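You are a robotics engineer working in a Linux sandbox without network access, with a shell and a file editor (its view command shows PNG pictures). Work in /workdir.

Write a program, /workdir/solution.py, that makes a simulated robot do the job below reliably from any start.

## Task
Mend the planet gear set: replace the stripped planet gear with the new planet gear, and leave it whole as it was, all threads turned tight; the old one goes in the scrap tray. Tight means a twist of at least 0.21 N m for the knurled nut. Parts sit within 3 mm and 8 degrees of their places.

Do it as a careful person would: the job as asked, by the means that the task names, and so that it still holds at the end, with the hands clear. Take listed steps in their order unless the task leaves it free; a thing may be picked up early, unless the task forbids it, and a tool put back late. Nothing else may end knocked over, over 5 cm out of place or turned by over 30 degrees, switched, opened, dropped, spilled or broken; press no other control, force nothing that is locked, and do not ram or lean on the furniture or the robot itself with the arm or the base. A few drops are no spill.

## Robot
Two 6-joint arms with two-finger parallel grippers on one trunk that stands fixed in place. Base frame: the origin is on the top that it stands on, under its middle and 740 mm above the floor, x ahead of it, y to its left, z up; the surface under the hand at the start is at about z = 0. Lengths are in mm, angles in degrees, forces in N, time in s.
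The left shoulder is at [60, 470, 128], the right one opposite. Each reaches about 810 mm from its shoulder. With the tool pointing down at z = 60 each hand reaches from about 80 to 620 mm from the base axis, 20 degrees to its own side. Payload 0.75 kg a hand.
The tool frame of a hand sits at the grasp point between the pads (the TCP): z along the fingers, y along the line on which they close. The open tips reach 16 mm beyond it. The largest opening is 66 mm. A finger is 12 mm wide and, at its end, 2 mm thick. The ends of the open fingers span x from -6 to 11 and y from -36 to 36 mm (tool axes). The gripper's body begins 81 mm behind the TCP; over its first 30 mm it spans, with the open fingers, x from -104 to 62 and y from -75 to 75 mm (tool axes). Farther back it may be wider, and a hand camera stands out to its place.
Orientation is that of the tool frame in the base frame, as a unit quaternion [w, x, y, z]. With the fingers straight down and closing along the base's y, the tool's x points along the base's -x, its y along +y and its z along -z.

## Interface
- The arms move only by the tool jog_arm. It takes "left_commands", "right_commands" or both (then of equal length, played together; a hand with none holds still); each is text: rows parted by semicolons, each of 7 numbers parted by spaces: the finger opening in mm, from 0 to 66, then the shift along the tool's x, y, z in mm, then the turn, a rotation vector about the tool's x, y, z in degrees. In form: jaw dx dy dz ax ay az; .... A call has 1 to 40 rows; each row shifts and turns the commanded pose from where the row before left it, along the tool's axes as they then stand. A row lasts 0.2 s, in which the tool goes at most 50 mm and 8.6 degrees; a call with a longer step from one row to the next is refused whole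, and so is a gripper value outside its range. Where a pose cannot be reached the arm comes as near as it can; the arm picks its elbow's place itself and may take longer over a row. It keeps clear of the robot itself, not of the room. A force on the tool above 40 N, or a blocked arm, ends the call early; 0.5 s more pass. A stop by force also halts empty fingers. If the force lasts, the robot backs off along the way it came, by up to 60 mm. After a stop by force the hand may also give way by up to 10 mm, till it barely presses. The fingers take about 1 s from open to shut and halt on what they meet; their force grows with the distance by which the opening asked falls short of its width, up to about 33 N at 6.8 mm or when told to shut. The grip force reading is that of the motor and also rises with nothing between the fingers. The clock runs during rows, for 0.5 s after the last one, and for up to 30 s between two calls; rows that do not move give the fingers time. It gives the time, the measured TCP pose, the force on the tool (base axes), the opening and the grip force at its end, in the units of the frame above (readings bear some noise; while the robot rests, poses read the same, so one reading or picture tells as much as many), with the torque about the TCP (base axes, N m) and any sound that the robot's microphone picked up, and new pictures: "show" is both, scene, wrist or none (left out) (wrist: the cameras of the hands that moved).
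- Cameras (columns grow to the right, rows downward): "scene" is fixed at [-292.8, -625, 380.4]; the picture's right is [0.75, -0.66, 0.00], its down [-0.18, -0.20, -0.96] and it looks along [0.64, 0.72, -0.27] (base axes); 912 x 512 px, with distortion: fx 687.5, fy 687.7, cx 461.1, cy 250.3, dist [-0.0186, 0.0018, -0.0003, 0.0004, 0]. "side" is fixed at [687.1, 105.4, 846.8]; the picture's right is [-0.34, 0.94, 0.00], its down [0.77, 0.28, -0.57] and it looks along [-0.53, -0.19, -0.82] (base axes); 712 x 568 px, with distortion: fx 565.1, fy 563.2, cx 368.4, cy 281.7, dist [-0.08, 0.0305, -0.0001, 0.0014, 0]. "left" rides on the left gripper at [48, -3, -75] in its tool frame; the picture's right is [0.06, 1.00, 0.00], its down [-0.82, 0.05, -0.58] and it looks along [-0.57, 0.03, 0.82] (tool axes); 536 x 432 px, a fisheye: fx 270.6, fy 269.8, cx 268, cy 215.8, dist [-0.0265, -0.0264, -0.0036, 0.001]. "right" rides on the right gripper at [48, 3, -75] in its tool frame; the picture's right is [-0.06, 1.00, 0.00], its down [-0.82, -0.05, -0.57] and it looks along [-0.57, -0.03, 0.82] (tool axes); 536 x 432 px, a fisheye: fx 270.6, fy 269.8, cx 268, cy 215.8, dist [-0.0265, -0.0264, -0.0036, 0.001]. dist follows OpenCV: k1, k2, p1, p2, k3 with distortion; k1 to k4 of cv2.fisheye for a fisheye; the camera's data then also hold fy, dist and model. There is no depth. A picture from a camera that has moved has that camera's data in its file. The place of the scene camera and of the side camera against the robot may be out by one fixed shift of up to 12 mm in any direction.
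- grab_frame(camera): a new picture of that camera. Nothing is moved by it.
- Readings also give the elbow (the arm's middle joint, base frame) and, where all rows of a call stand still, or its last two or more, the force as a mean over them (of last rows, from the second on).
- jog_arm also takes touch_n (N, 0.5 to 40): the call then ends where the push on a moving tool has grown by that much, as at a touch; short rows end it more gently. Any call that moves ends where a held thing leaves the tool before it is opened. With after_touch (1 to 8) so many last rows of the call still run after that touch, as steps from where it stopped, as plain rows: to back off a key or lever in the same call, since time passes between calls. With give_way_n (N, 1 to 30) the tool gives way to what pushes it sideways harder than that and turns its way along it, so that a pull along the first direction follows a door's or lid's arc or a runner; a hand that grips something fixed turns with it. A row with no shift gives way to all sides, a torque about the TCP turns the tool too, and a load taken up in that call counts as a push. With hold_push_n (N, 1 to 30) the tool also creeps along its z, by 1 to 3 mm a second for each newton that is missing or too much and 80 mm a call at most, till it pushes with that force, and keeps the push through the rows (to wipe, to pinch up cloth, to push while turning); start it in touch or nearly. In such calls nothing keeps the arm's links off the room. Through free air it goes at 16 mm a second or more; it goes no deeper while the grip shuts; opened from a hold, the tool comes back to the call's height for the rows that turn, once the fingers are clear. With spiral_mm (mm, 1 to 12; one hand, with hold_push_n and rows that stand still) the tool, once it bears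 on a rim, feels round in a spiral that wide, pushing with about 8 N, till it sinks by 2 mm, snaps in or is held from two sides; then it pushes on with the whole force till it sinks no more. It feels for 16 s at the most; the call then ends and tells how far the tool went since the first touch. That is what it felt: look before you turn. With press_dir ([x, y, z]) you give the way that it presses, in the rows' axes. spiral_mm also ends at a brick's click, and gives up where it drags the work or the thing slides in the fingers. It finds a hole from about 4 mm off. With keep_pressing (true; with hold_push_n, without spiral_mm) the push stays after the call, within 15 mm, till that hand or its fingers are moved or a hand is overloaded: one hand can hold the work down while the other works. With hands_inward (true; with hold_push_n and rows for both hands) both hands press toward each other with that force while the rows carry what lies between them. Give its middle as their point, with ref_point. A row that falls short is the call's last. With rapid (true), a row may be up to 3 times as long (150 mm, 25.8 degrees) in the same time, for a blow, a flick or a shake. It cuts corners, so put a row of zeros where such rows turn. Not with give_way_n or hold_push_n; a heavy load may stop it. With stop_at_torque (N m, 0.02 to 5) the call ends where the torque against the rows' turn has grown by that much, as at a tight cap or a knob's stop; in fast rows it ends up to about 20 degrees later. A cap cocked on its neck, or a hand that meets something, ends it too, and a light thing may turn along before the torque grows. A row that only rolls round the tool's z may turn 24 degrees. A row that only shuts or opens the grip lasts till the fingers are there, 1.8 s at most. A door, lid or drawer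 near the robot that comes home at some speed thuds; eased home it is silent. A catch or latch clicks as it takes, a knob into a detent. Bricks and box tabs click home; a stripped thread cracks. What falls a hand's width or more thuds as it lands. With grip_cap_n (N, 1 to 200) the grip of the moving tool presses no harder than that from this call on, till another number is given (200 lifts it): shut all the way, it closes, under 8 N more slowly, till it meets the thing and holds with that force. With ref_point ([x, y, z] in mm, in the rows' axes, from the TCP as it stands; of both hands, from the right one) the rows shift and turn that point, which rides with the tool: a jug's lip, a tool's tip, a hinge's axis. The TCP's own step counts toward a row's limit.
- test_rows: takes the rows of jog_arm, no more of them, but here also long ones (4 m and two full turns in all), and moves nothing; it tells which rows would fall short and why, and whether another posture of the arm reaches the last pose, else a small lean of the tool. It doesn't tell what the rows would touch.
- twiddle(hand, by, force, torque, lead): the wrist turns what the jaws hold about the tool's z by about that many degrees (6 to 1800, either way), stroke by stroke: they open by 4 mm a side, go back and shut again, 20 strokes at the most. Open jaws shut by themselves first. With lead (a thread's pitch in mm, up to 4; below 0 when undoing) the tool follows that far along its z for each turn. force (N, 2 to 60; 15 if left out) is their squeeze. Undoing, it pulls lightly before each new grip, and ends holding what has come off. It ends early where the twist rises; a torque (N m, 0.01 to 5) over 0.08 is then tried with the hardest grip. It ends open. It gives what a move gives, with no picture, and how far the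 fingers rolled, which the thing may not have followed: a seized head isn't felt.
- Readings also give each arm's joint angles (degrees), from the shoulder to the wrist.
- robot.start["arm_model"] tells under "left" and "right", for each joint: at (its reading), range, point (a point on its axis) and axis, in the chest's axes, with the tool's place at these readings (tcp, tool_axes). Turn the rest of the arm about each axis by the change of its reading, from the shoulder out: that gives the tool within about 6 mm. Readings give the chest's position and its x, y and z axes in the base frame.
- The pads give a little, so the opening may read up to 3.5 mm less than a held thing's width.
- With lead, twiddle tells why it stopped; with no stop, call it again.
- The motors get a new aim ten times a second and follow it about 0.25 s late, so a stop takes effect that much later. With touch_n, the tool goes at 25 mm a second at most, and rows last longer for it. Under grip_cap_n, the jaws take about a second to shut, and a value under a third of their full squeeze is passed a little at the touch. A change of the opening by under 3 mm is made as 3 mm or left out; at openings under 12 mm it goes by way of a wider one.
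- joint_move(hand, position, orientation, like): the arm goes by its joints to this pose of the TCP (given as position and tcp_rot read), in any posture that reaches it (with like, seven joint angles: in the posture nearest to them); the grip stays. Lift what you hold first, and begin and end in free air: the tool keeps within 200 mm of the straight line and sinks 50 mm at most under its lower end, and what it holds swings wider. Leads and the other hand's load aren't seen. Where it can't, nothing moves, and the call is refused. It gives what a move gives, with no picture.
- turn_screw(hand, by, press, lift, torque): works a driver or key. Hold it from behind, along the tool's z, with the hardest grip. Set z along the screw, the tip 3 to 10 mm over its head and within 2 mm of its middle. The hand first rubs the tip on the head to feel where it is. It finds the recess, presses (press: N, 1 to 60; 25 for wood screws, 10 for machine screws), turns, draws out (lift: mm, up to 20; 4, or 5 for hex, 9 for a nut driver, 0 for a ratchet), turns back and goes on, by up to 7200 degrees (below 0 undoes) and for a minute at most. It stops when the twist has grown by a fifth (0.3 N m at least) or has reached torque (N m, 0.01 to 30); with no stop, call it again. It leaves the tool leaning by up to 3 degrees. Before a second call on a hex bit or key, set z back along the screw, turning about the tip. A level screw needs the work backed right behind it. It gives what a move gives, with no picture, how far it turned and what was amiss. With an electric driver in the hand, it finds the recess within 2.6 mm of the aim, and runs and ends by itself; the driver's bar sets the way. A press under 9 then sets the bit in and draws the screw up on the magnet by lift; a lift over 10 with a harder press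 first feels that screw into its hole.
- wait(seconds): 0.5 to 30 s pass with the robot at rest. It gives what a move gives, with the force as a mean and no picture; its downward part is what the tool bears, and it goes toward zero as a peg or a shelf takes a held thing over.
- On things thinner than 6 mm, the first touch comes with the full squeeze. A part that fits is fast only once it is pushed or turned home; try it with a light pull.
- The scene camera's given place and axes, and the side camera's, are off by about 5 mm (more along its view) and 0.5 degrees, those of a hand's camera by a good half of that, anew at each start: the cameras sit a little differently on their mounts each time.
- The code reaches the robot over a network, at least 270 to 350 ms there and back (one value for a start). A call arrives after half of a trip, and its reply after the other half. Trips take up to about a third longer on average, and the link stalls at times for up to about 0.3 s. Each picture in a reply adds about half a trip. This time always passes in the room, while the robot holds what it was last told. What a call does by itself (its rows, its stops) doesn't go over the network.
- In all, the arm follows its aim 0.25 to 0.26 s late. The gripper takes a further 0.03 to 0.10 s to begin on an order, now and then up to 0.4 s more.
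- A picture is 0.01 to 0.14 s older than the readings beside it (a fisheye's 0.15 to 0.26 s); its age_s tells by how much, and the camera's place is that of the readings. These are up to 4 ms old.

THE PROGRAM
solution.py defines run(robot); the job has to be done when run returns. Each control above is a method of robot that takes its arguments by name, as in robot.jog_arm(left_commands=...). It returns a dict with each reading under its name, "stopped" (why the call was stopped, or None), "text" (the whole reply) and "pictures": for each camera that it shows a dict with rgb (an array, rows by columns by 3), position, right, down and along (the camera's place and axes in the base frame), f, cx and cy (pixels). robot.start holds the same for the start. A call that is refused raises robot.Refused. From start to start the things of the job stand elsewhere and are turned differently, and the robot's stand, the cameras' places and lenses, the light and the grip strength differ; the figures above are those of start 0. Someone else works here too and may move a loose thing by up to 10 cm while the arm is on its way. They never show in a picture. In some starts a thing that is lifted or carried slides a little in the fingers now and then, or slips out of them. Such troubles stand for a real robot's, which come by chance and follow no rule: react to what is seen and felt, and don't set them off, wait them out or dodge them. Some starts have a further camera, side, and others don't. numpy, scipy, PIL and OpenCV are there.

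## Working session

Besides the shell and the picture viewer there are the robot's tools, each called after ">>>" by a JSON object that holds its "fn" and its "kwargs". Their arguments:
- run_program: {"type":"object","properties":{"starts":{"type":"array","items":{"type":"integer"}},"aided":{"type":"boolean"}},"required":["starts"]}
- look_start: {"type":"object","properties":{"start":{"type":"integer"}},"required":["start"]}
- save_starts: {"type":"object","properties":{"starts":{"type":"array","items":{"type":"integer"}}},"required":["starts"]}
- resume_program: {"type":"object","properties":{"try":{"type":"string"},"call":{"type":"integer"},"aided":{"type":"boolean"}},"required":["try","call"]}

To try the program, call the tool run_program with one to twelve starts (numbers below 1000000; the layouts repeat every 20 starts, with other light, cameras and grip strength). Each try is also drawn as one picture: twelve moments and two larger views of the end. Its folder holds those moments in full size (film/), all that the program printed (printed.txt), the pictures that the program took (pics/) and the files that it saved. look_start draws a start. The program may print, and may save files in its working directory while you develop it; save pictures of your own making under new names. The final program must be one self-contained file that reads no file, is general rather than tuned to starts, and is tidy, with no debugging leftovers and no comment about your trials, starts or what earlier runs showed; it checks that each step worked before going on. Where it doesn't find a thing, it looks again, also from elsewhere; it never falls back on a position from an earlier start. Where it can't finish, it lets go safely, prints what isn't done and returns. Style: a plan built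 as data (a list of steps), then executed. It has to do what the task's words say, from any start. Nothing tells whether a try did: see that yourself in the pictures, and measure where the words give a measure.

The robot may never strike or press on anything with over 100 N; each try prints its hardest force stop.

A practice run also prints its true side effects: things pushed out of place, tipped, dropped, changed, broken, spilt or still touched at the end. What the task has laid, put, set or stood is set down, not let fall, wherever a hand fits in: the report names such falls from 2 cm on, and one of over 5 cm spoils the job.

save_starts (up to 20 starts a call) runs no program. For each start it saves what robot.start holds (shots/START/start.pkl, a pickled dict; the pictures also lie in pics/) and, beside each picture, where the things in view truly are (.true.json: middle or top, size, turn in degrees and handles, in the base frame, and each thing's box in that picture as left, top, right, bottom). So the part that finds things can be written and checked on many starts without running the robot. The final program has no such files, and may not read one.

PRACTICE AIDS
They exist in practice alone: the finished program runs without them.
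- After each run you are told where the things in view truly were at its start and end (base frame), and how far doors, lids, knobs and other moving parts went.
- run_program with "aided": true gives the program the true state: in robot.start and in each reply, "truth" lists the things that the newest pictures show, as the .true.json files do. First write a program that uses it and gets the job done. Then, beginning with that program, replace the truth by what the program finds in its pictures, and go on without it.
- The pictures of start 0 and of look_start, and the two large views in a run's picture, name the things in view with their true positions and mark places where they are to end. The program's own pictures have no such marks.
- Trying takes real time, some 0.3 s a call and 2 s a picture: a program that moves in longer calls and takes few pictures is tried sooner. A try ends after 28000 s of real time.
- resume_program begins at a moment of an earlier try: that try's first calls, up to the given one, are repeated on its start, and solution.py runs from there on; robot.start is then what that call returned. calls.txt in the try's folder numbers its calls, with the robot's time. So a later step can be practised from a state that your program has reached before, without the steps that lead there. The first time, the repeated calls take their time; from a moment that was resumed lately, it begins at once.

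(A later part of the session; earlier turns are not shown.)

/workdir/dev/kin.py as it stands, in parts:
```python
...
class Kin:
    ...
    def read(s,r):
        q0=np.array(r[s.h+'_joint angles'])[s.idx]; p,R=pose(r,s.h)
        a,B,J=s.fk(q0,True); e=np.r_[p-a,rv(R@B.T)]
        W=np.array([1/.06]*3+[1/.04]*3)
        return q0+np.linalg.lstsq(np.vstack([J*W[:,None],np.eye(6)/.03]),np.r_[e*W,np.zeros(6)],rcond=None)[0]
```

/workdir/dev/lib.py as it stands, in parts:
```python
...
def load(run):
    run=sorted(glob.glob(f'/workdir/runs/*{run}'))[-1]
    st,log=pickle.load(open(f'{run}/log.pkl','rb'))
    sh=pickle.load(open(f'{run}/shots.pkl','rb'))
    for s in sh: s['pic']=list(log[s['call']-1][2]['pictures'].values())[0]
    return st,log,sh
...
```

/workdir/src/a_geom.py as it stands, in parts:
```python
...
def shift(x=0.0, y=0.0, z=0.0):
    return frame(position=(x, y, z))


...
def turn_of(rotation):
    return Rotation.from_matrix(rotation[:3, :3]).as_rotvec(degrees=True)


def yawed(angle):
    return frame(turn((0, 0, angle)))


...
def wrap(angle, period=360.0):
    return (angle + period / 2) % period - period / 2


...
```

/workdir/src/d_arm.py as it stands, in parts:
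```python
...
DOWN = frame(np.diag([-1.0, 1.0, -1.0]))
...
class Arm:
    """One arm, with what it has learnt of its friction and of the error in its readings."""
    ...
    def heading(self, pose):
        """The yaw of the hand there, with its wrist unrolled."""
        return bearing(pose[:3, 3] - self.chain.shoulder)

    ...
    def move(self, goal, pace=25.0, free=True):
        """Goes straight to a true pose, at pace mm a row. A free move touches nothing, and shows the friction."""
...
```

```bash
cd /workdir && sed -n 108,283p runs/007_start13/trace.txt | cut -c1-190
```

```text
105    move r[ -0.6 0.1 110.8] y-73 t0.2 o42.9 g0 F[0. 1. 4.] q-0.01 miss [-0.6 0.1 0.2] 
106    jaw 0 r[ -0.1 -0. 110.3] y-74 t0.1 o28.5 g33 F[0. 2. 6.] q0.0 T[ 0. 0. 98.] y-166 t0 f92
108    roll 20 True r[ 0.3 0.2 110.1] y-54 t0.2 o28.5 g33 F[3. 7. 6.] q-0.05 T[ 0. 0. 98.] y-147 t0 f92
109    roll 270 True r[ -0.7 -0.1 111.8] y-144 t0.3 o28.5 g34 F[ 1. 3. -2.] q-0.05 T[ 0. -1. 99.] y123 t1 f93
110    push r[ -0.9 -1.3 116. ] y-144 t0.4 o28.5 g33 F[ 0. -0. -6.] q0.04 miss [-0.2 -1.2 -2.8] T[ 0. -2. 104.] y123 t1 f98
111    push r[ -0.8 -0.7 112.9] y-144 t0.3 o28.5 g33 F[1. 4. 5.] q-0.01 miss [-0.1 -0.6 1.1] T[ 0. -1. 100.] y123 t1 f94
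113    jaw 43 r[ -0.9 -0.1 112.3] y-144 t0.4 o42.6 g0 F[2. 8. 2.] q0.0 T[ 0. 0. 98.] y123 t0 f92
114    roll -289 True r[ -0.9 -0.9 112.1] y-73 t0.3 o42.6 g0 F[-1. -1. -2.] q0.02 T[ 0. 0. 98.] y123 t0 f92
115    look [ 0.1 0.1 0. -0. -0. 0. ] 0.84 512
115    onpin nut True [-0. 0.1 9.3 -0.6 0.1 -0. ] 0.63 58 l0.99 T[ 0. 0. 98.] y123 t0 f92
116    move r[ -0.6 -0. 111.8] y-73 t0.3 o42.6 g0 F[-1. -6. 0.] q0.03 miss [-0.6 -0. 1. ] 
117    jaw 0 r[ -0.1 0.1 111.5] y-73 t0.2 o28.9 g32 F[ -4. -12. -0.] q0.0 T[ 0. 0. 98.] y123 t0 f92
119    roll 20 True r[ 0.2 0.5 111.3] y-55 t0.3 o28.5 g33 F[2. 9. 4.] q-0.35 T[ 0. 0. 98.] y125 t0 f92
120    roll 270 True r[ -3.6 -1.3 113.7] y-144 t0.8 o28.9 g33 F[-1. -1. 0.] q-0.06 T[ 1. 1. 100.] y8 t1 f94
121    push r[ -4.2 -2.7 118.1] y-144 t1.0 o28.9 g33 F[ 0. 0. -6.] q0.02 miss [-0.6 -1.4 -2.7] T[ 0. -1. 104.] y8 t1 f98
122   push r[ -4.2 -2.7 118.2] y-144 t1.0 o28.9 g33 F[ 1. 6. -4.] q0.03 miss [-0. 0. -0.8] T[ 0. -1. 104.] y8 t1 f98
122  > lay_down t=258
123   move r[ -0.3 -112.7 120.7] y75 t0.3 o28.9 g33 F[ 3. 10. 0.] q0.02 miss [ 0.4 0.3 -0.3] T[ -3. -118. 107.] y-134 t0 f101
124   move r[ -1.7 -113.4 39.6] y75 t0.1 o28.9 g34 F[0. 1. 4.] q0.01 miss [-1. -0.3 -0.4] T[ -4. -119. 26.] y-134 t0 f20
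125   look [ 0.1 -1.3 0.4 0.2 -0. -0.1] 0.73 292
126   push r[ -1.4 -113.9 19.7] y75 t0.2 o28.9 g34 F[-2. -3. 17.] q-0.02 miss [-0.7 -0.8 4.2] T[ -3. -119. 6.] y-134 t0 f0
128   jaw 43 r[ -1.4 -114.1 19.7] y75 t0.3 o42.6 g0 F[-0. -0. -2.] q0.03 T[ -3. -119. 6.] y-134 t0 f0
129   move r[ -1.9 -115.5 50.5] y75 t0.4 o42.6 g0 F[ 0. 1. -7.] q-0.01 miss [-0.5 -1.4 -1.2] 
130   look [-0.4 -0. 0.2 0.1 0.1 0.1] 0.73 419
130   spot nut True [ -2.3 -119.3 0.5] 75 0 T[ -3. -119. 6.] y-134 t0 f0
130 > take_off collar t=0
130  > pick_up collar t=0
131   move r[ -2.6 -116.5 108. ] y75 t0.4 o42.6 g0 F[-0. 0. -6.] q0.02 miss [-0.4 -1. 0. ] 
132   move r[ 0.1 1.3 123. ] y75 t0.1 o65.7 g0 F[ -3. -12. -2.] q0.03 miss [-0.5 -0.6 -0.5] 
133   look [-0.1 -0.5 -0.2 0.1 0.1 0.1] 0.83 683
133   onpin collar True [-0.1 -0. 0.6 0. -0.3 -0. ] 0.85 29 l0.71 T[ 0. 0. 79.] y-90 t0 f74
134   move r[ 0.7 2.1 110.5] y75 t0.1 o33.8 g0 F[2. 1. 4.] q-0.03 miss [0.1 0.2 0.4] 
135   move r[ 0.6 2. 92.6] y75 t0.1 o33.8 g0 F[0. 1. 5.] q-0.06 miss [0.1 0. 0.5] 
136   look [ 0.3 -0.2 -0.2 -0. 0.1 0.1] 0.83 496
137   jaw 0 r[ 0.8 1.9 90.6] y75 t0.1 o19.8 g33 F[1. 4. 7.] q0.04 T[ 1. 0. 79.] y-88 t0 f74
138   push r[ 0.6 1.3 98.3] y75 t0.4 o19.8 g33 F[-1. -0. -6.] q0.03 miss [-0.2 -0.5 -1.3] T[ 0. 0. 86.] y-88 t0 f81
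139   push r[ 0.9 1.7 107. ] y75 t0.1 o19.8 g33 F[ 0. 1. -5.] q0.04 miss [ 0.2 -0.2 -1.5] T[ 1. 0. 95.] y-88 t0 f90
140   push r[ 0.7 1.4 116.3] y75 t0.3 o19.8 g33 F[-1. 1. -6.] q0.02 miss [-0.1 -0.5 -1.2] T[ 0. 0. 104.] y-88 t0 f99
140  > lay_down t=295
141   move r[ 0.5 0.5 117.7] y75 t0.5 o19.8 g33 F[-0. 0. -6.] q0.01 miss [-0.1 -0.9 -1.8] T[ 0. -1. 106.] y-88 t0 f100
142   move r[-112.7 -24.9 117.9] y135 t0.1 o19.8 g32 F[ 1. 12. -0.] q-0.04 miss [ 0.4 -0.3 -1.7] T[-111. -26. 105.] y-28 t0 f100
143   ## jog_arm ["right hand out of reach, approached as far as the arm can: row 4 (row 4: the arm would meet the robot's body; short by 23.0 mm and 0.0 degrees)"]
143   move r[-113.5 -24.9 88.9] y135 t0.1 o19.8 g33 F[0. 0. 4.] q-0.02 miss [-0.4 -0.2 50.4] T[-111. -27. 76.] y-29 t1 f71
144   look [ 1.1 -1.4 -1. -0.3 -0.2 -0.1] 0.90 487
145   ## jog_arm ["right hand out of reach, approached as far as the arm can: row 15 (row 15: the arm would meet the robot's body; short by 4.0 mm and 0.0 degrees)"]
145   push r[-113.2 -25.7 90.2] y135 t0.4 o19.8 g33 F[-0. 2. 4.] q-0.03 miss [-0.1 -1. 76.2] T[-112. -26. 78.] y-28 t0 f73
147   jaw 34 r[-113.2 -25.7 90.1] y135 t0.4 o33.8 g0 F[ 0. -1. -1.] q0.01 T[-119. -42. 11.] y-25 t90 f0
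148   move r[-113. -26.6 121.3] y135 t0.4 o33.8 g0 F[-0. 1. -6.] q-0.01 miss [ 0.2 -0.9 -0.8] 
149   look [-0.3 -0.1 0.2 0. -0. 0.1] 0.89 547
149   spot collar False T[-119. -42. 11.] y-25 t90 f0
149   TROUBLE lay_down the collar does not lie where it was put r[-113.3 -26.7 121.5] y135 t0.4 o33.8 g0 F[-0. 1. -6.] q-0.01 T[-119. -42. 11.] y-25 t90 f0
149  TROUBLE take_off the collar does not lie where it was put r[-113.3 -26.7 121.5] y135 t0.4 o33.8 g0 F[-0. 1. -6.] q-0.01 T[-119. -42. 11.] y-25 t90 f0
149 > recover t=0
151  jaw 48 r[-113.3 -26.7 121.5] y135 t0.4 o47.9 g0 F[-0. 3. -0.] q-0.01 T[-119. -42. 11.] y-25 t90 f0
152  move r[-113.2 -26.8 152.8] y135 t0.3 o47.9 g0 F[-1. 0. -5.] q0.02 miss [ 0.1 -0.1 -0.8] 
152 > take_off collar t=318
153  move r[-111.5 -27.7 201.1] y85 t0.1 o65.7 g0 F[ 0. -0. -5.] q0.03 miss [ 0.3 -0.5 1.1] 
154  look [-0.3 -0.5 0.1 -0. 0. -0. ] 0.85 603
154  spot collar False T[-119. -42. 11.] y-25 t90 f0
155  move r[-112.1 -26.2 197. ] y-155 t0.1 o65.7 g0 F[1. 5. 2.] q-0.01 miss [-0.3 1. -3. ] 
156  look [ 0. -0.2 -0.1 -0. -0.2 -0. ] 0.85 302
156  spot collar True [-122.1 -46.3 -0. ] 0 0 T[-119. -42. 11.] y-25 t90 f0
156 > take_off retainer t=0
156  > pick_up retainer t=0
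157   move r[ -2.2 -0.3 112.9] y-180 t0.1 o65.7 g0 F[ -4. -10. -1.] q0.03 miss [-0.2 -0.3 -1.1] 
158   look [0.4 0.8 0.2 0. 0.1 0.1] 0.80 624
158   onpin retainer True [ 0.2 -0.1 0.4 -0.4 -0. 0.1] 0.80 99 l0.94 T[ 9. 0. 67.] y-90 t0 f61
159   move r[-2. -0.9 99.1] y180 t0.2 o36.9 g0 F[1. 2. 5.] q0.0 miss [-0. -0.9 -1.4] 
160   move r[-2. -0.7 81.4] y-180 t0.2 o36.9 g0 F[0. 2. 4.] q0.0 miss [-0. -0.7 -1. ] 
161   look [ 0. -0. -0.1 0. 0. -0.1] 0.84 468
162   jaw 0 r[-2.2 -0.7 79.8] y-180 t0.2 o22.4 g33 F[-1. -2. 0.] q0.01 T[ 9. -1. 67.] y-90 t0 f60
163   push r[-2.3 -0.5 88.6] y-180 t0.4 o22.4 g33 F[ 0. -0. -6.] q0.0 miss [-0.1 0.3 -1.1] T[ 8. -1. 76.] y-90 t0 f69
164   push r[-2.2 -0.6 98.3] y-180 t0.4 o22.4 g33 F[-1. 1. -6.] q0.02 miss [-0. 0.1 -1.3] T[ 8. -1. 86.] y-90 t0 f79
165   push r[ -2.2 -0.7 108.4] y-180 t0.6 o22.4 g33 F[ 0. 1. -6.] q0.02 miss [-0. 0. -1.1] T[ 8. -1. 96.] y-90 t0 f89
166   push r[ -2.3 -1.1 118.9] y-180 t0.2 o22.4 g33 F[ 1. 1. -6.] q0.03 miss [-0. -0.3 -0.5] T[ 8. -1. 106.] y-90 t0 f100
166  > lay_down t=348
167   move r[-105.3 -143.6 120.2] y-180 t0.3 o22.4 g34 F[ 1. 10. 1.] q-0.01 miss [-0.4 -0.5 -1.3] T[ -96. -142. 107.] y-90 t0 f101
168   move r[-104.6 -144.3 39.8] y-180 t0.5 o22.4 g33 F[0. 0. 4.] q0.0 miss [ 0.3 -1.3 -0.5] T[ -95. -143. 27.] y-90 t1 f20
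169   look [0. 0. 0. 0. 0. 0.] 1.00 54
170   push r[-105.1 -143.6 19.5] y-180 t0.1 o22.4 g33 F[-1. -4. 26.] q0.0 miss [-0.2 -0.5 3.6] T[ -95. -142. 7.] y-90 t0 f0
172   jaw 36 r[-105.1 -143.4 19.6] y-180 t0.2 o36.5 g0 F[ 0. 2. -0.] q0.03 T[ -95. -141. 7.] y-90 t0 f0
173   move r[-104.6 -143.3 51.6] y-179 t0.2 o36.5 g0 F[-0. 1. -7.] q0.05 miss [0.5 0. 0.1] 
174   look [0. 0. 0. 0. 0. 0.] 1.00 64
174   spot retainer True [-102.1 -143. 1. ] 1 0 T[ -95. -141. 7.] y-90 t0 f0
174 > scrap old gear t=0
174  > pick_up old gear t=0
176   move r[ 25.5 -272.1 249.2] y0 t0.3 o65.4 g0 F[-5. -3. -4.] q0.06 miss [ 0.2 0. -0.8] 
177   move l[ -7.2 20.4 200. ] y-74 t0.3 o66.1 g0 F[-4. 16. -7.] q-0.01 miss [-1.6 1.2 0. ] 
178   look [ 4.2 3.4 -1.5 -0.3 -0.1 2.7] 0.87 832
179   move l[-15.9 -28.9 97. ] y60 t0.2 o66.1 g0 F[-3. 17. -2.] q-0.02 miss [ 0. -1.2 -0. ] 
180   look [ 0.2 -1.2 0.3 0.3 0.1 0.3] 0.92 774
180   onpin old gear True [ 0. 0.1 0.4 -0. 0. -0.2] 0.89 183 l0.92 T[-17. -30. 53.] y-90 t0 f46
181   move l[-15.1 -27.1 84.1] y60 t0.3 o57.0 g0 F[ 5. -20. 1.] q-0.01 miss [0.9 0.6 0.7] 
182   move l[-15.8 -26.6 64. ] y60 t0.2 o57.0 g0 F[ 0. -4. 3.] q-0.01 miss [ 0.2 1.1 -1.4] 
183   move l[-15.8 -26.6 63.7] y60 t0.1 o57.0 g0 F[-4. 15. -2.] q0.01 miss [ 0.2 1.1 -1.7] 
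184   move l[-15.9 -27.5 64.2] y60 t0.3 o57.0 g0 F[-4. 15. -2.] q0.0 miss [-0. 0.2 -1.2] 
185   move l[-15.6 -28.4 67.1] y60 t0.3 o57.0 g0 F[ 3. -16. -1.] q0.01 miss [ 0.3 -0.7 1.7] 
186   look [-0. 0.3 -0.2 -0.1 -0.1 -0.1] 0.86 576
187   jaw 0 l[-15.8 -28.2 66.9] y61 t0.5 o42.9 g32 F[ 4. -20. 1.] q0.03 T[-17. -30. 53.] y-90 t0 f46
188   push l[-15.6 -28. 75.2] y61 t0.5 o42.9 g33 F[-1. 2. -7.] q0.04 miss [ 0.2 0.1 -0.2] T[-17. -30. 61.] y-90 t0 f54
189   push l[-15.4 -28.7 84. ] y61 t0.5 o42.9 g33 F[ 0. 2. -6.] q-0.01 miss [ 0.4 -0.5 0.1] T[-17. -30. 70.] y-90 t0 f63
190   push l[-15.8 -27.6 92.2] y61 t0.5 o42.9 g33 F[-0. 2. -6.] q0.01 miss [-0. 0.6 -0.2] T[-17. -30. 78.] y-90 t0 f71
191  move l[-16. -27.3 121.2] y61 t0.6 o42.9 g33 F[-4. 16. -4.] q0.0 miss [-0.2 0.3 -2.4] T[-17. -29. 107.] y-90 t0 f100
192  move l[-23.5 225.5 123. ] y0 t0.7 o42.9 g33 F[ 3. -9. 1.] q0.02 miss [ 0.3 -0.2 -0.7] T[-24. 224. 111.] y-151 t0 f103
193  move l[-24.8 225.5 85.3] y-0 t0.8 o42.9 g33 F[ 0. -2. 4.] q0.01 miss [-1. -0.1 0.8] T[-25. 225. 73.] y-151 t0 f66
194  look [0. 0. 0. 0. 0. 0.] 0.99 87
194  spot tray True [-16.8 225.4 -0.3] 0 0 T[-20. 230. 18.] y-90 t0 f0
195  push l[-23.6 225.3 23.4] y-0 t0.7 o42.9 g33 F[-1. -1. 11.] q0.06 miss [ 0.2 -0.4 1.5] T[-24. 225. 11.] y-151 t0 f4
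197  jaw 57 l[-23.2 226.2 23.5] y0 t0.6 o57.0 g0 F[-1. 1. 0.] q-0.05 T[-24. 225. 11.] y-151 t0 f4
198  move l[-22.8 227.4 54.4] y1 t0.4 o57.0 g0 F[-0. 1. -7.] q0.03 miss [ 0.4 1.2 -1.1] 
199  look [0. 0. 0. 0. 0. 0.] 1.00 20
199  spot old gear True [-25.5 225.6 2.8] -59 0 T[-24. 225. 11.] y-151 t0 f4
199 > put_on new gear t=0
199  > pick_up new gear t=0
200   move l[-23.1 228.2 65.8] y1 t0.4 o57.0 g0 F[-0. 0. -6.] q0.03 miss [-0.3 0.8 -1.2] 
201   move l[ 25.1 328.4 249.9] y-0 t0.4 o66.1 g0 F[ 0. -1. -6.] q-0.04 miss [-0.2 0.4 -0.1] 
202   move r[ 65.2 -160.1 50.2] y134 t0.1 o65.4 g0 F[-4. -6. 1.] q-0.08 miss [ 0.4 0. -1.1] 
203   look [-0.1 0.5 1.1 0. -0. -0.3] 0.73 371
203   spot new gear True [ 66.5 -161.8 1.7] -5 0 T[ 66. -161. 7.] y-92 t0 f0
204   move r[ 64.7 -160.4 37.8] y135 t0.2 o57.4 g0 F[-0. 2. 4.] q-0.07 miss [-0.4 -0. -0.9] 
205   move r[ 64.9 -160.4 20.1] y135 t0.3 o57.4 g0 F[0. 1. 4.] q-0.06 miss [-0.2 -0.1 -0.5] 
206   look [-0. -0.4 -0.2 -0.1 0. -0.1] 0.74 268
206   spot new gear True [ 66.4 -161.9 1.7] -5 0 T[ 66. -161. 7.] y-92 t0 f0
207   jaw 0 r[ 64.9 -160.9 19.1] y135 t0.4 o42.9 g33 F[-1. 1. 9.] q-0.02 T[ 65. -162. 7.] y-93 t0 f0
208   push r[ 65.1 -160.9 27.9] y135 t0.6 o42.9 g33 F[ 0. -1. -7.] q0.02 miss [ 0.2 -0. -1.2] T[ 65. -162. 16.] y-93 t0 f9
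208  > slide_on new gear t=447
209   move r[ 65.4 -161.8 119.2] y135 t0.8 o42.9 g33 F[ 0. 1. -6.] q0.03 miss [ 0.3 -0.9 -1.1] T[ 65. -162. 107.] y-92 t0 f100
210   move r[-16.6 -28.8 119.4] y60 t0.6 o42.9 g33 F[-2. -9. -2.] q0.0 miss [-0.6 -0.8 -0.9] T[-18. -30. 108.] y-167 t1 f101
211   move r[-16.9 -28.9 95.7] y60 t0.5 o42.9 g33 F[0. 1. 2.] q-0.03 miss [-0.9 -0.9 -0.7] T[-18. -30. 84.] y-167 t1 f77
212   look [-0.6 0.5 -0. 0.1 0.1 0.1] 0.92 430
212   load [-0.2 -0.1 -0. -0.1 0.2 -0.9] [-18.3 -29.8 78.3] 0.71 119 T[-18. -30. 84.] y-167 t1 f77
213   move r[-16.5 -28.3 88.9] y60 t0.2 o42.9 g33 F[2. 2. 3.] q-0.04 miss [-0.2 -0.1 -1.5] T[-17. -30. 77.] y-167 t0 f70
214   look [-0.1 0. -0.1 0. 0. 0. ] 0.91 429
214   load [-0.1 -0.1 -0.1 -0.1 0.3 -1.3] [-17.3 -29.7 71.5] 0.77 130 T[-17. -30. 77.] y-167 t0 f70
215   move r[-16.7 -28.9 84.8] y60 t0.3 o42.9 g33 F[1. 2. 4.] q-0.02 miss [-0.5 -0.8 -1. ] T[-17. -30. 74.] y-167 t0 f67
216   push r[-16.3 -27.8 73.5] y60 t0.2 o42.9 g33 F[0. 1. 3.] q0.0 miss [-0.1 0.2 -0.8] T[-17. -30. 62.] y-167 t0 f55
217   push r[-16.4 -28.3 66. ] y60 t0.3 o42.9 g33 F[-0. -0. 3.] q-0.04 miss [-0.1 -0.2 -1.4] T[-17. -30. 55.] y-167 t0 f48
218   push r[-16.2 -27.8 63.9] y60 t0.1 o42.9 g33 F[ 0. 2. 18.] q-0.02 miss [0. 0.3 3.5] T[-17. -29. 53.] y-167 t0 f46
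220  jaw 57 r[-16. -27.4 63.9] y60 t0.1 o56.6 g0 F[1. 6. 0.] q-0.01 T[-17. -29. 53.] y-167 t0 f46
221  move r[-16. -27. 95.6] y60 t0.0 o56.6 g0 F[-0. 0. -6.] q0.05 miss [-0. 0.4 -0.2] 
222  look [ 0. 0. 0.1 0. -0. 0. ] 0.94 538
222  onpin new gear True [-0. 0.2 0.8 -0.4 0.1 0. ] 0.97 199 l0.99 T[-17. -29. 53.] y-167 t0 f46
222 > put_on retainer t=0
222  > pick_up retainer t=0
223   move r[-101.5 -141.3 84.5] y60 t0.1 o65.7 g0 F[ 2. 9. -1.] q-0.04 miss [-0.4 -0. -0.5] 
224   move r[-100.9 -141.8 54. ] y61 t0.1 o65.7 g0 F[0. 1. 4.] q-0.03 miss [ 0.2 -0.6 0. ] 
225   look [-0.5 -0.5 -0.4 -0.1 -0.1 -0. ] 0.78 586
225   spot retainer True [-103.2 -142.9 1.4] 0 0 T[ -95. -141. 7.] y-90 t0 f0
226   move r[-102.3 -141.9 39.6] y61 t0.2 o36.9 g0 F[1. 1. 4.] q-0.02 miss [-0.1 -0.7 -0.7] 
227   move r[-102. -140.4 22.6] y60 t0.2 o36.9 g0 F[0. 1. 4.] q-0.04 miss [0.3 0.8 0.3] 
228   move r[-101.6 -140.5 22.4] y60 t0.3 o36.9 g0 F[ 0. 6. -2.] q-0.02 miss [0.7 0.7 0.1] 
229   move r[-101.1 -140.9 22.4] y61 t0.2 o36.9 g0 F[ 1. 8. -5.] q0.08 miss [1.1 0.3 0.1] 
230   move r[-102.2 -142.2 22. ] y60 t0.3 o36.9 g0 F[ 1. 5. -4.] q0.11 miss [ 0. -1.1 -0.3] 
231   look [-0. -0.1 0. 0. -0. -0. ] 0.79 547
231   spot retainer True [-103.6 -143.1 1.2] 0 0 T[ -95. -141. 7.] y-90 t0 f0
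232   jaw 0 r[-102.4 -142.5 22.1] y60 t0.2 o22.8 g33 F[0. 6. 1.] q0.04 T[ -94. -142. 7.] y-90 t0 f0
233   push r[-102.7 -142. 31. ] y60 t0.4 o22.8 g33 F[-0. -0. -7.] q0.03 miss [-0.2 0.5 -1.1] T[ -95. -141. 16.] y-90 t0 f9
233  > slide_on retainer t=494
234   move r[-102.6 -142.1 123.5] y60 t0.4 o22.8 g33 F[ 0. 1. -6.] q0.02 miss [ 0.1 -0.1 -0.4] T[ -95. -141. 108.] y-90 t1 f101
235   move r[ 0.3 0.8 128.5] y60 t0.1 o22.8 g33 F[ -3. -11. -3.] q0.0 miss [-0.1 -0.1 -0.4] T[ 9. -1. 113.] y-90 t0 f106
236   look [ 0.1 -0.2 -0.1 0.1 0. 0.1] 0.93 507
236   load [-0.1 -0. 0.4 -0. 0.5 0. ] [ -0. -0.2 107.1] 0.84 47 T[ 9. -1. 113.] y-90 t0 f106
237   move r[ -0. 1.1 123.4] y60 t0.2 o22.8 g33 F[1. 1. 4.] q-0.02 miss [-0.5 0.2 0.1] T[ 8. 0. 108.] y-90 t1 f101
238   look [ 0.1 0.1 -0. 0. -0. -0.1] 0.91 482
238   load [-0.1 -0. 0.5 -0. 0.5 0.1] [ -0.4 0.4 102. ] 0.84 47 T[ 8. 0. 108.] y-90 t1 f101
239   move r[ 0.4 0.2 118. ] y60 t0.0 o22.8 g33 F[1. 3. 4.] q-0.01 miss [ 0. -0.6 -0.9] T[ 9. -1. 103.] y-90 t0 f96
240   push r[ 0.2 1.2 107.9] y60 t0.2 o22.8 g33 F[-1. 2. 4.] q-0.04 miss [-0.3 0.4 0.5] T[ 9. 0. 93.] y-90 t0 f86
241   push r[ 0.6 1.4 102.3] y60 t0.1 o22.8 g33 F[ 0. -0. 7.] q-0.03 miss [0.2 0.6 2. ] T[ 9. 0. 87.] y-90 t0 f80
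242   push r[ 0. 0.9 92.8] y60 t0.0 o22.4 g33 F[1. 1. 4.] q-0.03 miss [-0.4 0.1 -0.6] T[ 9. 0. 78.] y-90 t2 f70
243   push r[ 0.7 0.9 86.8] y60 t0.0 o22.4 g33 F[0. 2. 3.] q0.0 miss [0.3 0.1 0.4] T[ 9. 0. 72.] y-90 t2 f64
244   push r[ 0.6 1.1 82.3] y60 t0.2 o22.4 g33 F[-1. -1. 7.] q-0.01 miss [0.2 0.3 2.9] T[ 9. 0. 67.] y-90 t1 f59
246  jaw 36 r[ 0.5 1.1 82.3] y60 t0.2 o36.5 g0 F[ 1. 3. -0.] q0.02 T[ 9. 0. 67.] y-90 t0 f61
247  move r[ 0.9 0.3 114.4] y60 t0.2 o36.5 g0 F[ 0. -0. -5.] q0.0 miss [ 0.3 -0.8 0.1] 
248  look [-0.1 0. 0.1 0. -0. 0. ] 0.91 529
248  onpin retainer True [-0.1 -0.2 0.9 0. -0.1 0. ] 0.88 67 l0.93 T[ 9. 0. 67.] y-90 t0 f61
248 > put_on collar t=0
```

View /workdir/runs/007_start13/film.png

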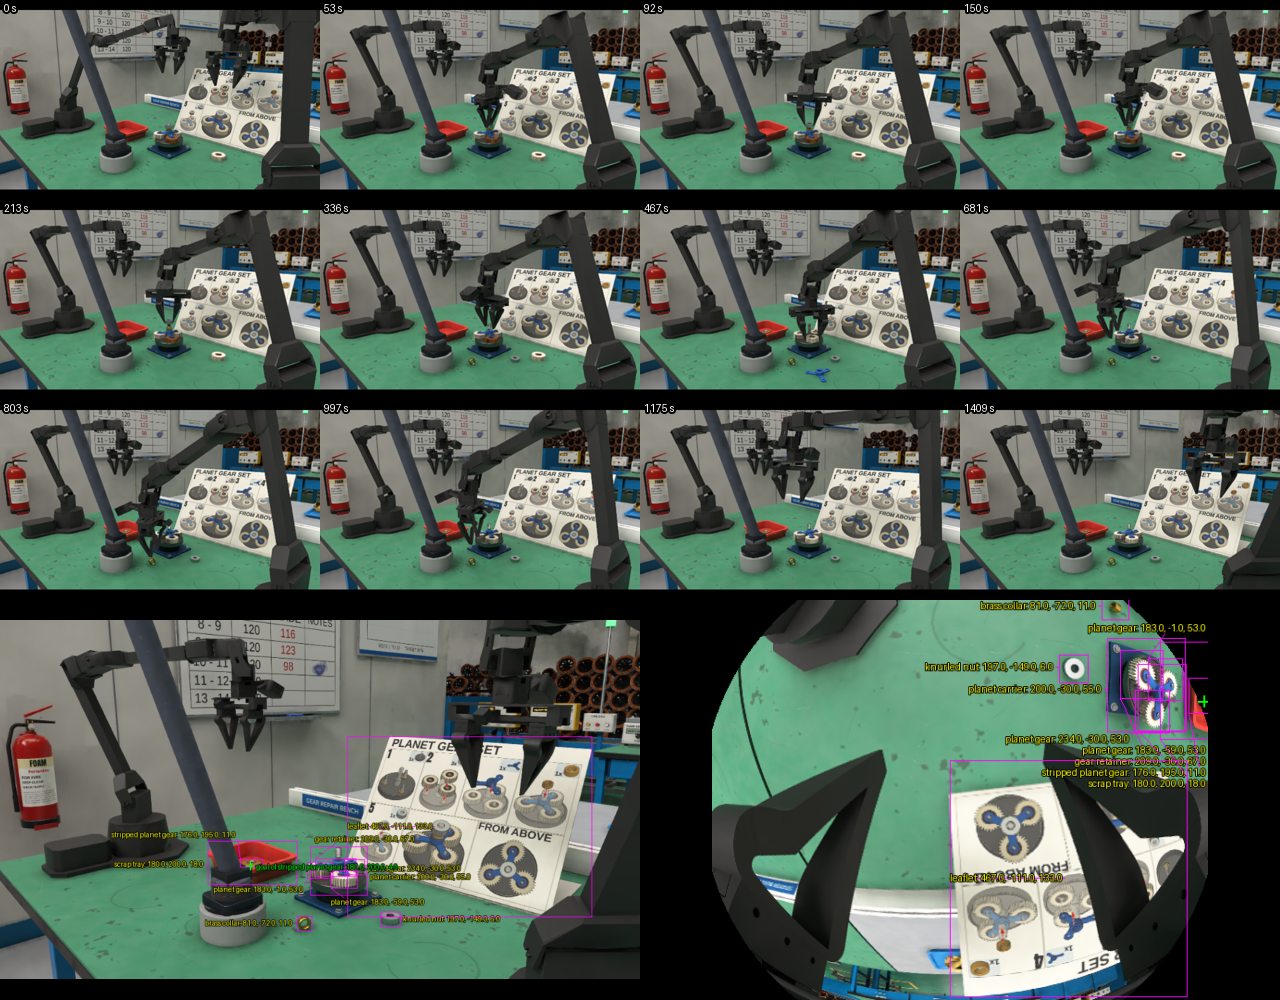

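```bash
cd /workdir && cat dev/exp2.py | head -130; ls runs; ls shots/13 shots/13/pics
```

```text
Kind = namedtuple("Kind", "shape seat width tips offset clear")
KINDS = {"nut": Kind("nut", 83.3, 29.0, 1.5, 0, 98), "collar": Kind("collar", 73.2, 20, 2.0, 2, 98), "retainer": Kind("retainer", 61, 23, 5, 2, 98),
         "old gear": Kind("old gear", 46, 42, 3, 2, 68), "new gear": Kind("gear", 46, 42, 3, 2, 68), "g0": Kind("gear", 46, 42, 3, 2, 68), "g1": Kind("gear", 46, 42, 3, 2, 68), "carrier": Kind("carrier",0,0,0,0,0)}
TN={'nut':'knurled nut','collar':'brass collar','retainer':'gear retainer','old gear':'stripped planet gear','new gear':'planet gear'}
def run(robot):
    R,Lf=Arm(robot,'right'),Arm(robot,'left')
    c=np.array([t for t in robot.start['truth'] if t['name']=='planet carrier'][0]['centre']);c[2]=0;F=shift(*c)
    ng=[t['centre'] for t in robot.start['truth'] if t['name']=='planet gear' and t['centre'][2]<20][0]
    seats={n:F@shift(*xy,KINDS[n].seat) for n,xy in {'carrier':(0,0),'g0':PINS[0],'g1':PINS[1],'old gear':PINS[2],'new gear':PINS[2],'retainer':(0,0),'collar':(0,0),'nut':(0,0)}.items()}
    poses=dict(seats);poses['new gear']=shift(ng[0],ng[1],0)
    mounted=[n for n in seats if n!='new gear'];held={}
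    shots=[]
    def tr(n):
        T=[t for t in robot.log[-1][2]['truth'] if t['name']==TN[n]]
        T=sorted(T,key=lambda t:norm(np.array(t['centre'])-poses[n][:3,3]))[:1]
        return [(np.array(t['centre'])-c,t['yaw'],t['tilt'],t['foot_top_z']) for t in T]
    def st(m,n='nut'): print(len(robot.log),m,R.pose[:3,3]-c,round(yaw_of(R.pose),1),round(tilt_of(R.pose),1),R.opening,R.reply['right_gripper_force'],R.reply['right_contact_force'],R.reply['right_torque'][2],tr(n),R.reply['time_s'])
    ent=lambda n,p=None:(SHAPES[KINDS[n].shape],poses[n] if p is None else p)
    def look(first=False,part=None):
        v=R.view();T=R.pose
        for n,g in held.items(): poses[n]=T@g
        ed=lambda p:v.edges([ent(n,p@inv(T)@poses[n]) for n in mounted],[ent(n) for n in poses if n not in mounted])
        T1=v.search(ed(T),T,25,(-10,-5,0,5,10),(-8,0,8)) if first else T
        f=v.align(ed,T1,T,[15,15,15,6,6,6] if first else [3,3,3,1,1,1],(8,6,4,2.5,2))
        Tt=T@inv(f.pose)@T;print('    look',gap(Tt,T),round(f.support,2),f.count)
        if f.support>.5 and f.count>80:
            R.learn(Tt,f.covariance);v.pose=Tt@R.mount
        else: Tt=T
        if part:
            p0=Tt@held[part] if part in held else poses[part]
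            oth=[ent(n) for n in poses if n!=part]
            ed=lambda p:v.edges([ent(part,p)],oth)
            p1=p0 if part in held else v.search(ed(p0),p0,10)
            g=v.align(ed,p1,p0,[3,3,3,4,4,4] if part in held else [10,10,2,.5,.5,10],(6,4,2.5,2))
            print('    part',part,g.pose[:3,3]-c,gap(g.pose,p0),round(g.support,2),g.count)
            if g.support>.4:
                poses[part]=g.pose
                if part in held: held[part]=inv(Tt)@g.pose
        shots.append(dict(call=len(robot.log),cam=v.pose,tool=Tt,opening=R.opening,poses=dict(poses),mounted=list(mounted),held=list(held),part=part))
        pickle.dump(shots,open('shots.pkl','wb'))
    P=lambda x,y,z,a=60: F@shift(x,y,z)@yawed(a)@DOWN
    def grip_pose(n,a):
        k=KINDS[n];return shift(*poses[n][:3,3])@yawed(a)@shift(k.offset,0,k.tips+TIP)@DOWN
    def up(p,z): return shift(0,0,z)@p
    def at_z(p,z): return up(p,z-p[2,3])
    Lf.move(shift(250,330,260)@DOWN)
    R.move(P(0,0,200));look(True)
    R.settle(P(0,0,125,-50),1);look();st('hover')
    def roll(angle,rise=0,rate=22,**o):
        n=int(np.ceil(abs(angle)/rate));aims=[]
        a=up(R.aim,rise)
        if rise: aims.append(a)
        q=R.chain.inverse(a,R.joints)
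        sg=np.sign(R.chain.forward(q)[1][5,5])
        for k in range(1,n+1): aims.append(R.chain.forward(q+np.r_[0,0,0,0,0,sg*angle*k/n])[0])
        return R.play(aims,**o)
    R.jaw=40
    R.settle(grip_pose('nut',-50),.6,4);look();st('at nut');mounted.remove('nut');R.anchor()
    for k in range(14):
        R.set_jaw(0,grip_cap_n=25)
        roll(240,1);st(' rolled')
        if k>=10:
            z0=R.pose[2,3];R.move(up(R.pose,7),pace=3,free=False);st(' pull')
            if R.pose[2,3]>z0+4: break
            R.move(at_z(R.pose,z0),free=False);R.anchor()
        R.set_jaw(40);roll(-240)
    held['nut']=inv(DOWN)@shift(0,0,-17.5)
    def take(n,a):
        g=grip_pose(n,a);R.jaw=KINDS[n].width+14
        top=max(R.pose[2,3],125);R.move(at_z(R.pose,top));R.move(at_z(g,top));look()
        if n not in mounted:
            R.move(up(g,30));look(part=n);g=grip_pose(n,a)
        R.move(up(g,12),pace=10);R.settle(g,.7,4);look(part=n);st('around '+n,n)
        before=R.pose
        R.set_jaw(0,grip_cap_n=25);st(' gripped',n)
        if n in mounted: mounted.remove(n)
        held[n]=inv(R.pose)@poses[n];held[n][1,3]=0
        look(part=n)
        g=R.pose
        z0=poses[n][2,3];need=KINDS[n].clear+3-z0 if z0>30 else 10
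        for z in np.linspace(0,need,int(np.ceil(need/10))+1)[1:]:
            R.move(up(g,z),pace=5,free=False);st('  lift',n)
        look(part=n);st(' lifted',n)
    def tool_for(n,p,a):
        # tool pose that brings the held part to p, hand yaw a
        t=p@inv(held[n])
        if a is None: return t
        return p@yawed(wrap(a-yaw_of(t)))@inv(held[n])
    def put(n,xy,a):
        p=F@shift(*xy,0);t=tool_for(n,p,a);top=max(R.pose[2,3],t[2,3]+(105 if n!='old gear' else 75))
        R.move(at_z(R.pose,top));R.move(at_z(t,top));R.move(up(t,12));look(part=n);t=tool_for(n,p,a)
        R.move(up(t,-4),pace=5,free=False);st('down',n);poses[n]=R.pose@held.pop(n)
        R.anchor();R.set_jaw(KINDS[n].width+14);poses[n]=shift(*poses[n][:2,3],0)@yawed(yaw_of(poses[n]));R.move(up(R.pose,30),pace=10);look(part=n);st(' put',n)
    def mount(n,a):
        p=seats[n];k=KINDS[n];t=tool_for(n,p,a);h=k.clear-k.seat
        R.move(at_z(R.pose,t[2,3]+h+14));R.move(up(t,h+14));look(part=n)
        for dz in (8,4,1):
            t=tool_for(n,p,a);R.move(up(t,h+dz),pace=5);look(part=n);st('over',n)
        t=tool_for(n,p,a)
        for z in ([h-3,h-7] if n=='nut' else list(np.arange(h-3,0,-5))+[-3]):
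            R.move(up(t,z),pace=3,free=False);look(part=n);st('  in %.1f'%(z+k.seat),n)
        if n=='nut': return
        held.pop(n);poses[n]=p;mounted.append(n)
        R.anchor();R.set_jaw(k.width+14);R.move(at_z(R.pose,125),pace=10);look(part=n);poses[n]=p;st(' mounted',n)
    def tour():
        R.jaw=66;R.move(at_z(R.pose,130))
        for x,y,z,a in ((0,0,130,0),(-20,-40,125,60),(30,-50,125,130)):
            R.move(P(x,y,z,a));look()
    look(part='nut');put('nut',(10,-105),60);tour()
    take('collar',60);put('collar',(-45,-105),60);tour()
    take('retainer',60);put('retainer',(-40,-185),60);tour()
    take('old gear',60);put('old gear',(40,-250),60);tour()
    take('new gear',60);mount('new gear',60)
    take('retainer',60);mount('retainer',None)
    take('collar',60);mount('collar',60)
    take('nut',170);mount('nut',190)
    for k in range(14):
        z=R.pose[2,3]
        if not roll(-240,-1,rate=10 if k>7 else 22,stop_at_torque=0.15): st('stop');break
        st(' rolled')
        R.anchor()
        R.set_jaw(40);roll(240);look();st(' back');R.set_jaw(0)
    R.anchor()
    for k in range(25):
        roll(-3);robot.grab_frame(camera='right');st(' t')
    R.anchor();R.set_jaw(50);R.move(at_z(R.pose,150));look()
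002_start19
003_start0
003_start13
003_start15
004_start13
005_start13
006_start13
007_start13
shots/13:
pics
start.pkl

shots/13/pics:
000_left.json
000_left.png
000_left.true.json
000_right.json
000_right.png
000_right.true.json
000_scene.json
000_scene.png
000_scene.true.json
000_side.json
000_side.png
000_side.true.json
```

```bash
cd /workdir && cat > dev/exp3.py <<'EOF'

def run(robot):
    np.set_printoptions(suppress=True,linewidth=200,precision=1)
    arms=[Arm(robot,h) for h in ('left','right')]
    for a in arms: a.move(shift(230,300*np.sign(a.chain.shoulder[1]),250)@DOWN)
    a=arms[1]
    def rows(aims):
        out=[];p=a.aim
        for q in aims:
            s=inv(p)@q;out.append([40,*s[:3,3],*turn_of(s)]);p=q
        return "; ".join(" ".join(f"{v:.3f}" for v in r) for r in out)
    first=True
    for x,y,z in ((150,20,100),(135,-10,65),(130,0,100),(110,0,100),(150,0,200),(100,0,200),(150,0,18),(130,0,18),(110,0,18),(87,-55,18),(100,-100,18),(80,-80,18),(0,-150,18),(0,-120,18),(0,-150,200),(-50,-200,18),(60,-300,18),(200,-400,18),(100,-330,18)):
        P=shift(x,y,z);h=a.heading(P)
        rolls=np.arange(-150,151,30)
        r=robot.test_rows(right_commands=rows([shift(230,-200,200)@yawed(h-75)@DOWN,shift(230,-100,200)@yawed(h-150)@DOWN]+[P@yawed(h+k)@DOWN for k in rolls]))
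        if first: print({k:v for k,v in r.items() if k!='truth'});first=False
        print((x,y,z),'yaws',wrap(h+rolls).round(),r['text'][:900])
EOF
cat src/a_geom.py src/b_model.py src/c_vision.py src/d_arm.py dev/exp3.py > solution.py
cat > /tmp/t.py <<'EOF'
exec(open('/workdir/dev/lib.py').read())
st,log,sh=load('007_start13')
A=[]
for i,(n,k,r) in enumerate(log):
    if 'right_torque' in r and i>130:
        w,x,y,z=r['right_tcp_rot'];R=Rotation.from_quat([x,y,z,w]).as_matrix()
        A.append((r['right_torque'][2],-np.array(r['right_torque'])@R[:,2],*r['right_torque'][:2]))
A=np.array(A);print(A.std(0),abs(A).max(0))
print(log[142][2]['text']);print(log[142][2]['stopped']);print(log[142][2].keys())
print(log[5][2].get('truth'))
EOF
python /tmp/t.py
```

```text
[0.03 0.03 0.2  0.06] [0.11 0.1  0.55 0.18]
time_s: 302.9
left_position: [228.6, 300.6, 249.6]
left_tcp_rot: [0.001, 0.001, 1.0, -0.001]
left_contact_force: [3.8, -4.9, 2.4]
left_torque: [-0.14, -0.16, 0.01]
left_opening: 66.1
left_gripper_force: 0.1
left_joint angles: [45.1, -22.7, 0.0, 108.5, 0.0, 94.1, 45.0]
left_elbow: [17.1, 513.0, 428.0]
right_position: [84.9, -47.5, 89.9]
right_tcp_rot: [-0.018, 0.931, -0.364, 0.019]
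right_contact_force: [0.4, 0.0, 3.8]
right_torque: [-0.21, 0.05, -0.02]
right_opening: 19.8
right_gripper_force: 33.3
right_joint angles: [87.9, 16.1, 0.0, 95.6, -3.0, 67.3, -48.2]
right_elbow: [64.9, -330.1, 400.1]
right hand out of reach, approached as far as the arm can: row 4 (row 4: the arm would meet the robot's body; short by 23.0 mm and 0.0 degrees)
right joints allow a turn about the tool's z of: [220.0, 0.0]
chest position: [-0.1, 0.2, 128.0]
chest axes: [[1.0, 0.0, 0.0], [0.0, 1.0, 0.0], [0.0, 0.0, 1.0]]
None
dict_keys(['stopped', 'text', 'time_s', 'left_position', 'left_tcp_rot', 'left_contact_force', 'left_torque', 'left_opening', 'left_gripper_force', 'left_joint angles', 'left_elbow', 'right_position', 'right_tcp_rot', 'right_contact_force', 'right_torque', 'right_opening', 'right_gripper_force', 'right_joint angles', 'right_elbow', 'right hand out of reach, approached as far as the arm can', "right joints allow a turn about the tool's z of", 'chest position', 'chest axes', 'truth', 'pictures'])
[{'name': 'planet gear', 'centre': [234.0, -30.0, 53.0], 'size': [44.0, 44.0, 14.0], 'yaw': -90.0, 'tilt': 0, 'foot_top_z': [46.0, 60.0]}, {'name': 'planet gear', 'centre': [183.0, -1.0, 53.0], 'size': [44.0, 44.0, 14.0], 'yaw': -90.0, 'tilt': 0, 'foot_top_z': [46.0, 60.0]}, {'name': 'planet gear', 'centre': [266.0, -191.0, 7.0], 'size': [44.0, 44.0, 14.0], 'yaw': -92.0, 'tilt': 0, 'foot_top_z': [0.0, 14.0]}, {'name': 'gear retainer', 'centre': [208.0, -30.0, 67.0], 'size': [75.0, 67.0, 13.0], 'yaw': -90.0, 'tilt': 0, 'foot_top_z': [61.0, 74.0]}, {'name': 'brass collar', 'centre': [200.0, -30.0, 78.0], 'size': [21.0, 21.0, 10.0], 'yaw': -90.0, 'tilt': 0, 'foot_top_z': [73.0, 83.0]}, {'name': 'knurled nut', 'centre': [200.0, -30.0, 89.0], 'size': [30.0, 30.0, 11.0],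 'yaw': -90.0, 'tilt': 0, 'foot_top_z': [83.0, 94.0]}, {'name': 'stripped planet gear', 'centre': [183.0, -59.0, 53.0], 'size': [44.0, 44.0, 14.0], 'yaw': -90.0, 'tilt': 0, 'foot_top_z': [46.0, 60.0]}, {'name': 'scrap scrap tray', 'top': [180.0, 200.0, 4.0], 'size': [130.0, 100.0], 'yaw': -90.0}, {'name': 'planet carrier', 'centre': [200.0, -30.0, 55.0], 'size': [100.0, 100.0, 82.0], 'yaw': -90.0, 'tilt': 0, 'foot_top_z': [14.0, 97.0]}, {'name': 'scrap tray', 'centre': [180.0, 200.0, 18.0], 'size': [150.0, 120.0, 35.0], 'yaw': -90.0, 'tilt': 0, 'foot_top_z': [0.0, 35.0]}, {'name': 'leaflet', 'centre': [467.0, -111.0, 133.0], 'size': [420.0, 193.0, 265.0], 'yaw': -86.0, 'tilt': 0, 'foot_top_z': [0.0, 265.0]}]
```

>>> {"fn": "run_program", "kwargs": {"starts": [13], "aided": true}}

```text
start 13: the program ran to its end; ended at 15 s after 23 calls; force stops 0; side effects: none; picture: runs/008_start13/film.png
truly, at the start (base frame, mm): planet gear middle [234.0, -30.0, 53.0], turned -90.0 degrees; planet gear middle [183.0, -1.0, 53.0], turned -90.0 degrees; planet gear middle [266.0, -191.0, 7.0], turned -92.0 degrees; gear retainer middle [208.0, -30.0, 67.0], turned -90.0 degrees; brass collar middle [200.0, -30.0, 78.0], turned -90.0 degrees; knurled nut middle [200.0, -30.0, 89.0], turned -90.0 degrees; stripped planet gear middle [183.0, -59.0, 53.0], turned -90.0 degrees; scrap scrap tray top [180.0, 200.0, 4.0], turned -90.0 degrees; leaflet middle [467.0, -111.0, 133.0], turned -86.0 degrees; planet carrier middle [200.0, -30.0, 55.0], turned -90.0 degrees; scrap tray middle [180.0, 200.0, 18.0], turned -90.0 degrees
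truly, at the end (base frame, mm): planet gear middle [234.0, -30.0, 53.0], turned -90.0 degrees; planet gear middle [183.0, -1.0, 53.0], turned -90.0 degrees; planet gear middle [266.0, -191.0, 7.0], turned -92.0 degrees; gear retainer middle [208.0, -30.0, 67.0], turned -90.0 degrees; brass collar middle [200.0, -30.0, 78.0], turned -90.0 degrees; knurled nut middle [200.0, -30.0, 89.0], turned -90.0 degrees; stripped planet gear middle [183.0, -59.0, 53.0], turned -90.0 degrees; scrap scrap tray top [180.0, 200.0, 4.0], turned -90.0 degrees; scrap tray middle [180.0, 200.0, 18.0], turned -90.0 degrees; leaflet middle [467.0, -111.0, 133.0], turned -86.0 degrees; planet carrier middle [200.0, -30.0, 55.0], turned -90.0 degrees
 54.   84.  114.  144.  174. -156. -126.] right hand would fall short: row 8, 9, 10, 11, 12, 13 (row 8: the arm would meet the robot's body; short by 0.0 mm and 21.0 degrees; another posture of the arm reaches the last pose)
(87, -55, 18) yaws [ -64.  -34.   -4.   26.   56.   86.  116.  146.  176. -154. -124.] right hand would fall short: row 6, 7, 8, 9, 10, 11, 12, 13 (row 6: the arm would meet the robot's body; short by 0.0 mm and 8.0 degrees; no clear posture reaches the last pose from here; it does with the tool turned by [8.0, 12.0, 0.0] degrees about the base axes)
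(100, -100, 18) yaws [ -66.  -36.   -6.   24.   54.   84.  114.  144.  174. -156. -126.] every row is in reach
(80, -80, 18) yaws [ -63.  -33.   -3.   27.   57.   87.  117.  147.  177. -153. -123.] right hand would fall short: row 10, 11, 12, 13 (row 10: the arm would meet the robot's body; short by 0.0 mm and 29.0 degrees; another posture of the arm reaches the last pose)
(0, -150, 18) yaws [ -49.  -19.   11.   41.   71.  101.  131.  161. -169. -139. -109.] every row is in reach
(0, -120, 18) yaws [ -50.  -20.   10.   40.   70.  100.  130.  160. -170. -140. -110.] right hand would fall short: row 8, 9, 10, 11, 12, 13 (row 8: the arm would meet the robot's body; short by 0.0 mm and 24.0 degrees; another posture of the arm reaches the last pose)
(0, -150, 200) yaws [ -49.  -19.   11.   41.   71.  101.  131.  161. -169. -139. -109.] every row is in reach
(-50, -200, 18) yaws [ -38.   -8.   22.   52.   82.  112.  142.  172. -158. -128.  -98.] every row is in reach
(60, -300, 18) yaws [ -60.  -30.   -0.   30.   60.   90.  120.  150.  180. -150. -120.] right hand would fall short: row 4, 5, 6, 7, 8, 9, 10, 11, 12, 13 (row 4: the arm would meet the robot's body; short by 0.0 mm and 18.0 degrees; another posture of the arm reaches the last pose)
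(200, -400, 18) yaws [-124.  -94.  -64.  -34.   -4.   26.   56.   86.  116.  146.  176.] right hand would fall short: row 2, 3, 4, 5, 6, 7, 8, 9, 10, 11, 12, 13 (row 2: joint 6 at its end (1 is at the shoulder); short by 16.0 mm and 12.0 degrees; another posture of the arm reaches the last pose)
(100, -330, 18) yaws [ -76.  -46.  -16.   14.   44.   74.  104.  134.  164. -166. -136.] right hand would fall short: row 3, 4, 5, 6, 7, 8, 9, 10, 11, 12, 13 (row 3: the arm would meet the robot's body; short by 14.0 mm and 0.0 degrees; no clear posture reaches the last pose from here; it does with the tool turned by [-15.0, 0.0, 0.0] degrees about the base axes)
```

```bash
cd /workdir && head -12 runs/008_start13/printed.txt | cut -c1-400
```

```text
{'stopped': None, 'text': 'every row is in reach', 'every row is in reach': '', 'pictures': {}}
(150, 20, 100) yaws [ -70.  -40.  -10.   20.   50.   80.  110.  140.  170. -160. -130.] every row is in reach
(135, -10, 65) yaws [ -69.  -39.   -9.   21.   51.   81.  111.  141.  171. -159. -129.] every row is in reach
(130, 0, 100) yaws [ -68.  -38.   -8.   22.   52.   82.  112.  142.  172. -158. -128.] every row is in reach
(110, 0, 100) yaws [ -66.  -36.   -6.   24.   54.   84.  114.  144.  174. -156. -126.] every row is in reach
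(150, 0, 200) yaws [ -71.  -41.  -11.   19.   49.   79.  109.  139.  169. -161. -131.] every row is in reach
(100, 0, 200) yaws [ -65.  -35.   -5.   25.   55.   85.  115.  145.  175. -155. -125.] every row is in reach
(150, 0, 18) yaws [ -71.  -41.  -11.   19.   49.   79.  109.  139.  169. -161. -131.] every row is in reach
(130, 0, 18) yaws [ -68.  -38.   -8.   22.   52.   82.  112.  142.  172. -158. -128.] every row is in reach
(110, 0, 18) yaws [ -66.  -36.   -6.   24.   54.   84.  114.  144.  174. -156. -126.] right hand would fall short: row 8, 9, 10, 11, 12, 13 (row 8: the arm would meet the robot's body; short by 0.0 mm and 21.0 degrees; another posture of the arm reaches the last pose)
(87, -55, 18) yaws [ -64.  -34.   -4.   26.   56.   86.  116.  146.  176. -154. -124.] right hand would fall short: row 6, 7, 8, 9, 10, 11, 12, 13 (row 6: the arm would meet the robot's body; short by 0.0 mm and 8.0 degrees; no clear posture reaches the last pose from here; it does with the tool turned by [8.0, 12.0, 0.0] degrees about the base axes)
(100, -100, 18) yaws [ -66.  -36.   -6.   24.   54.   84.  114.  144.  174. -156. -126.] every row is in reach
```

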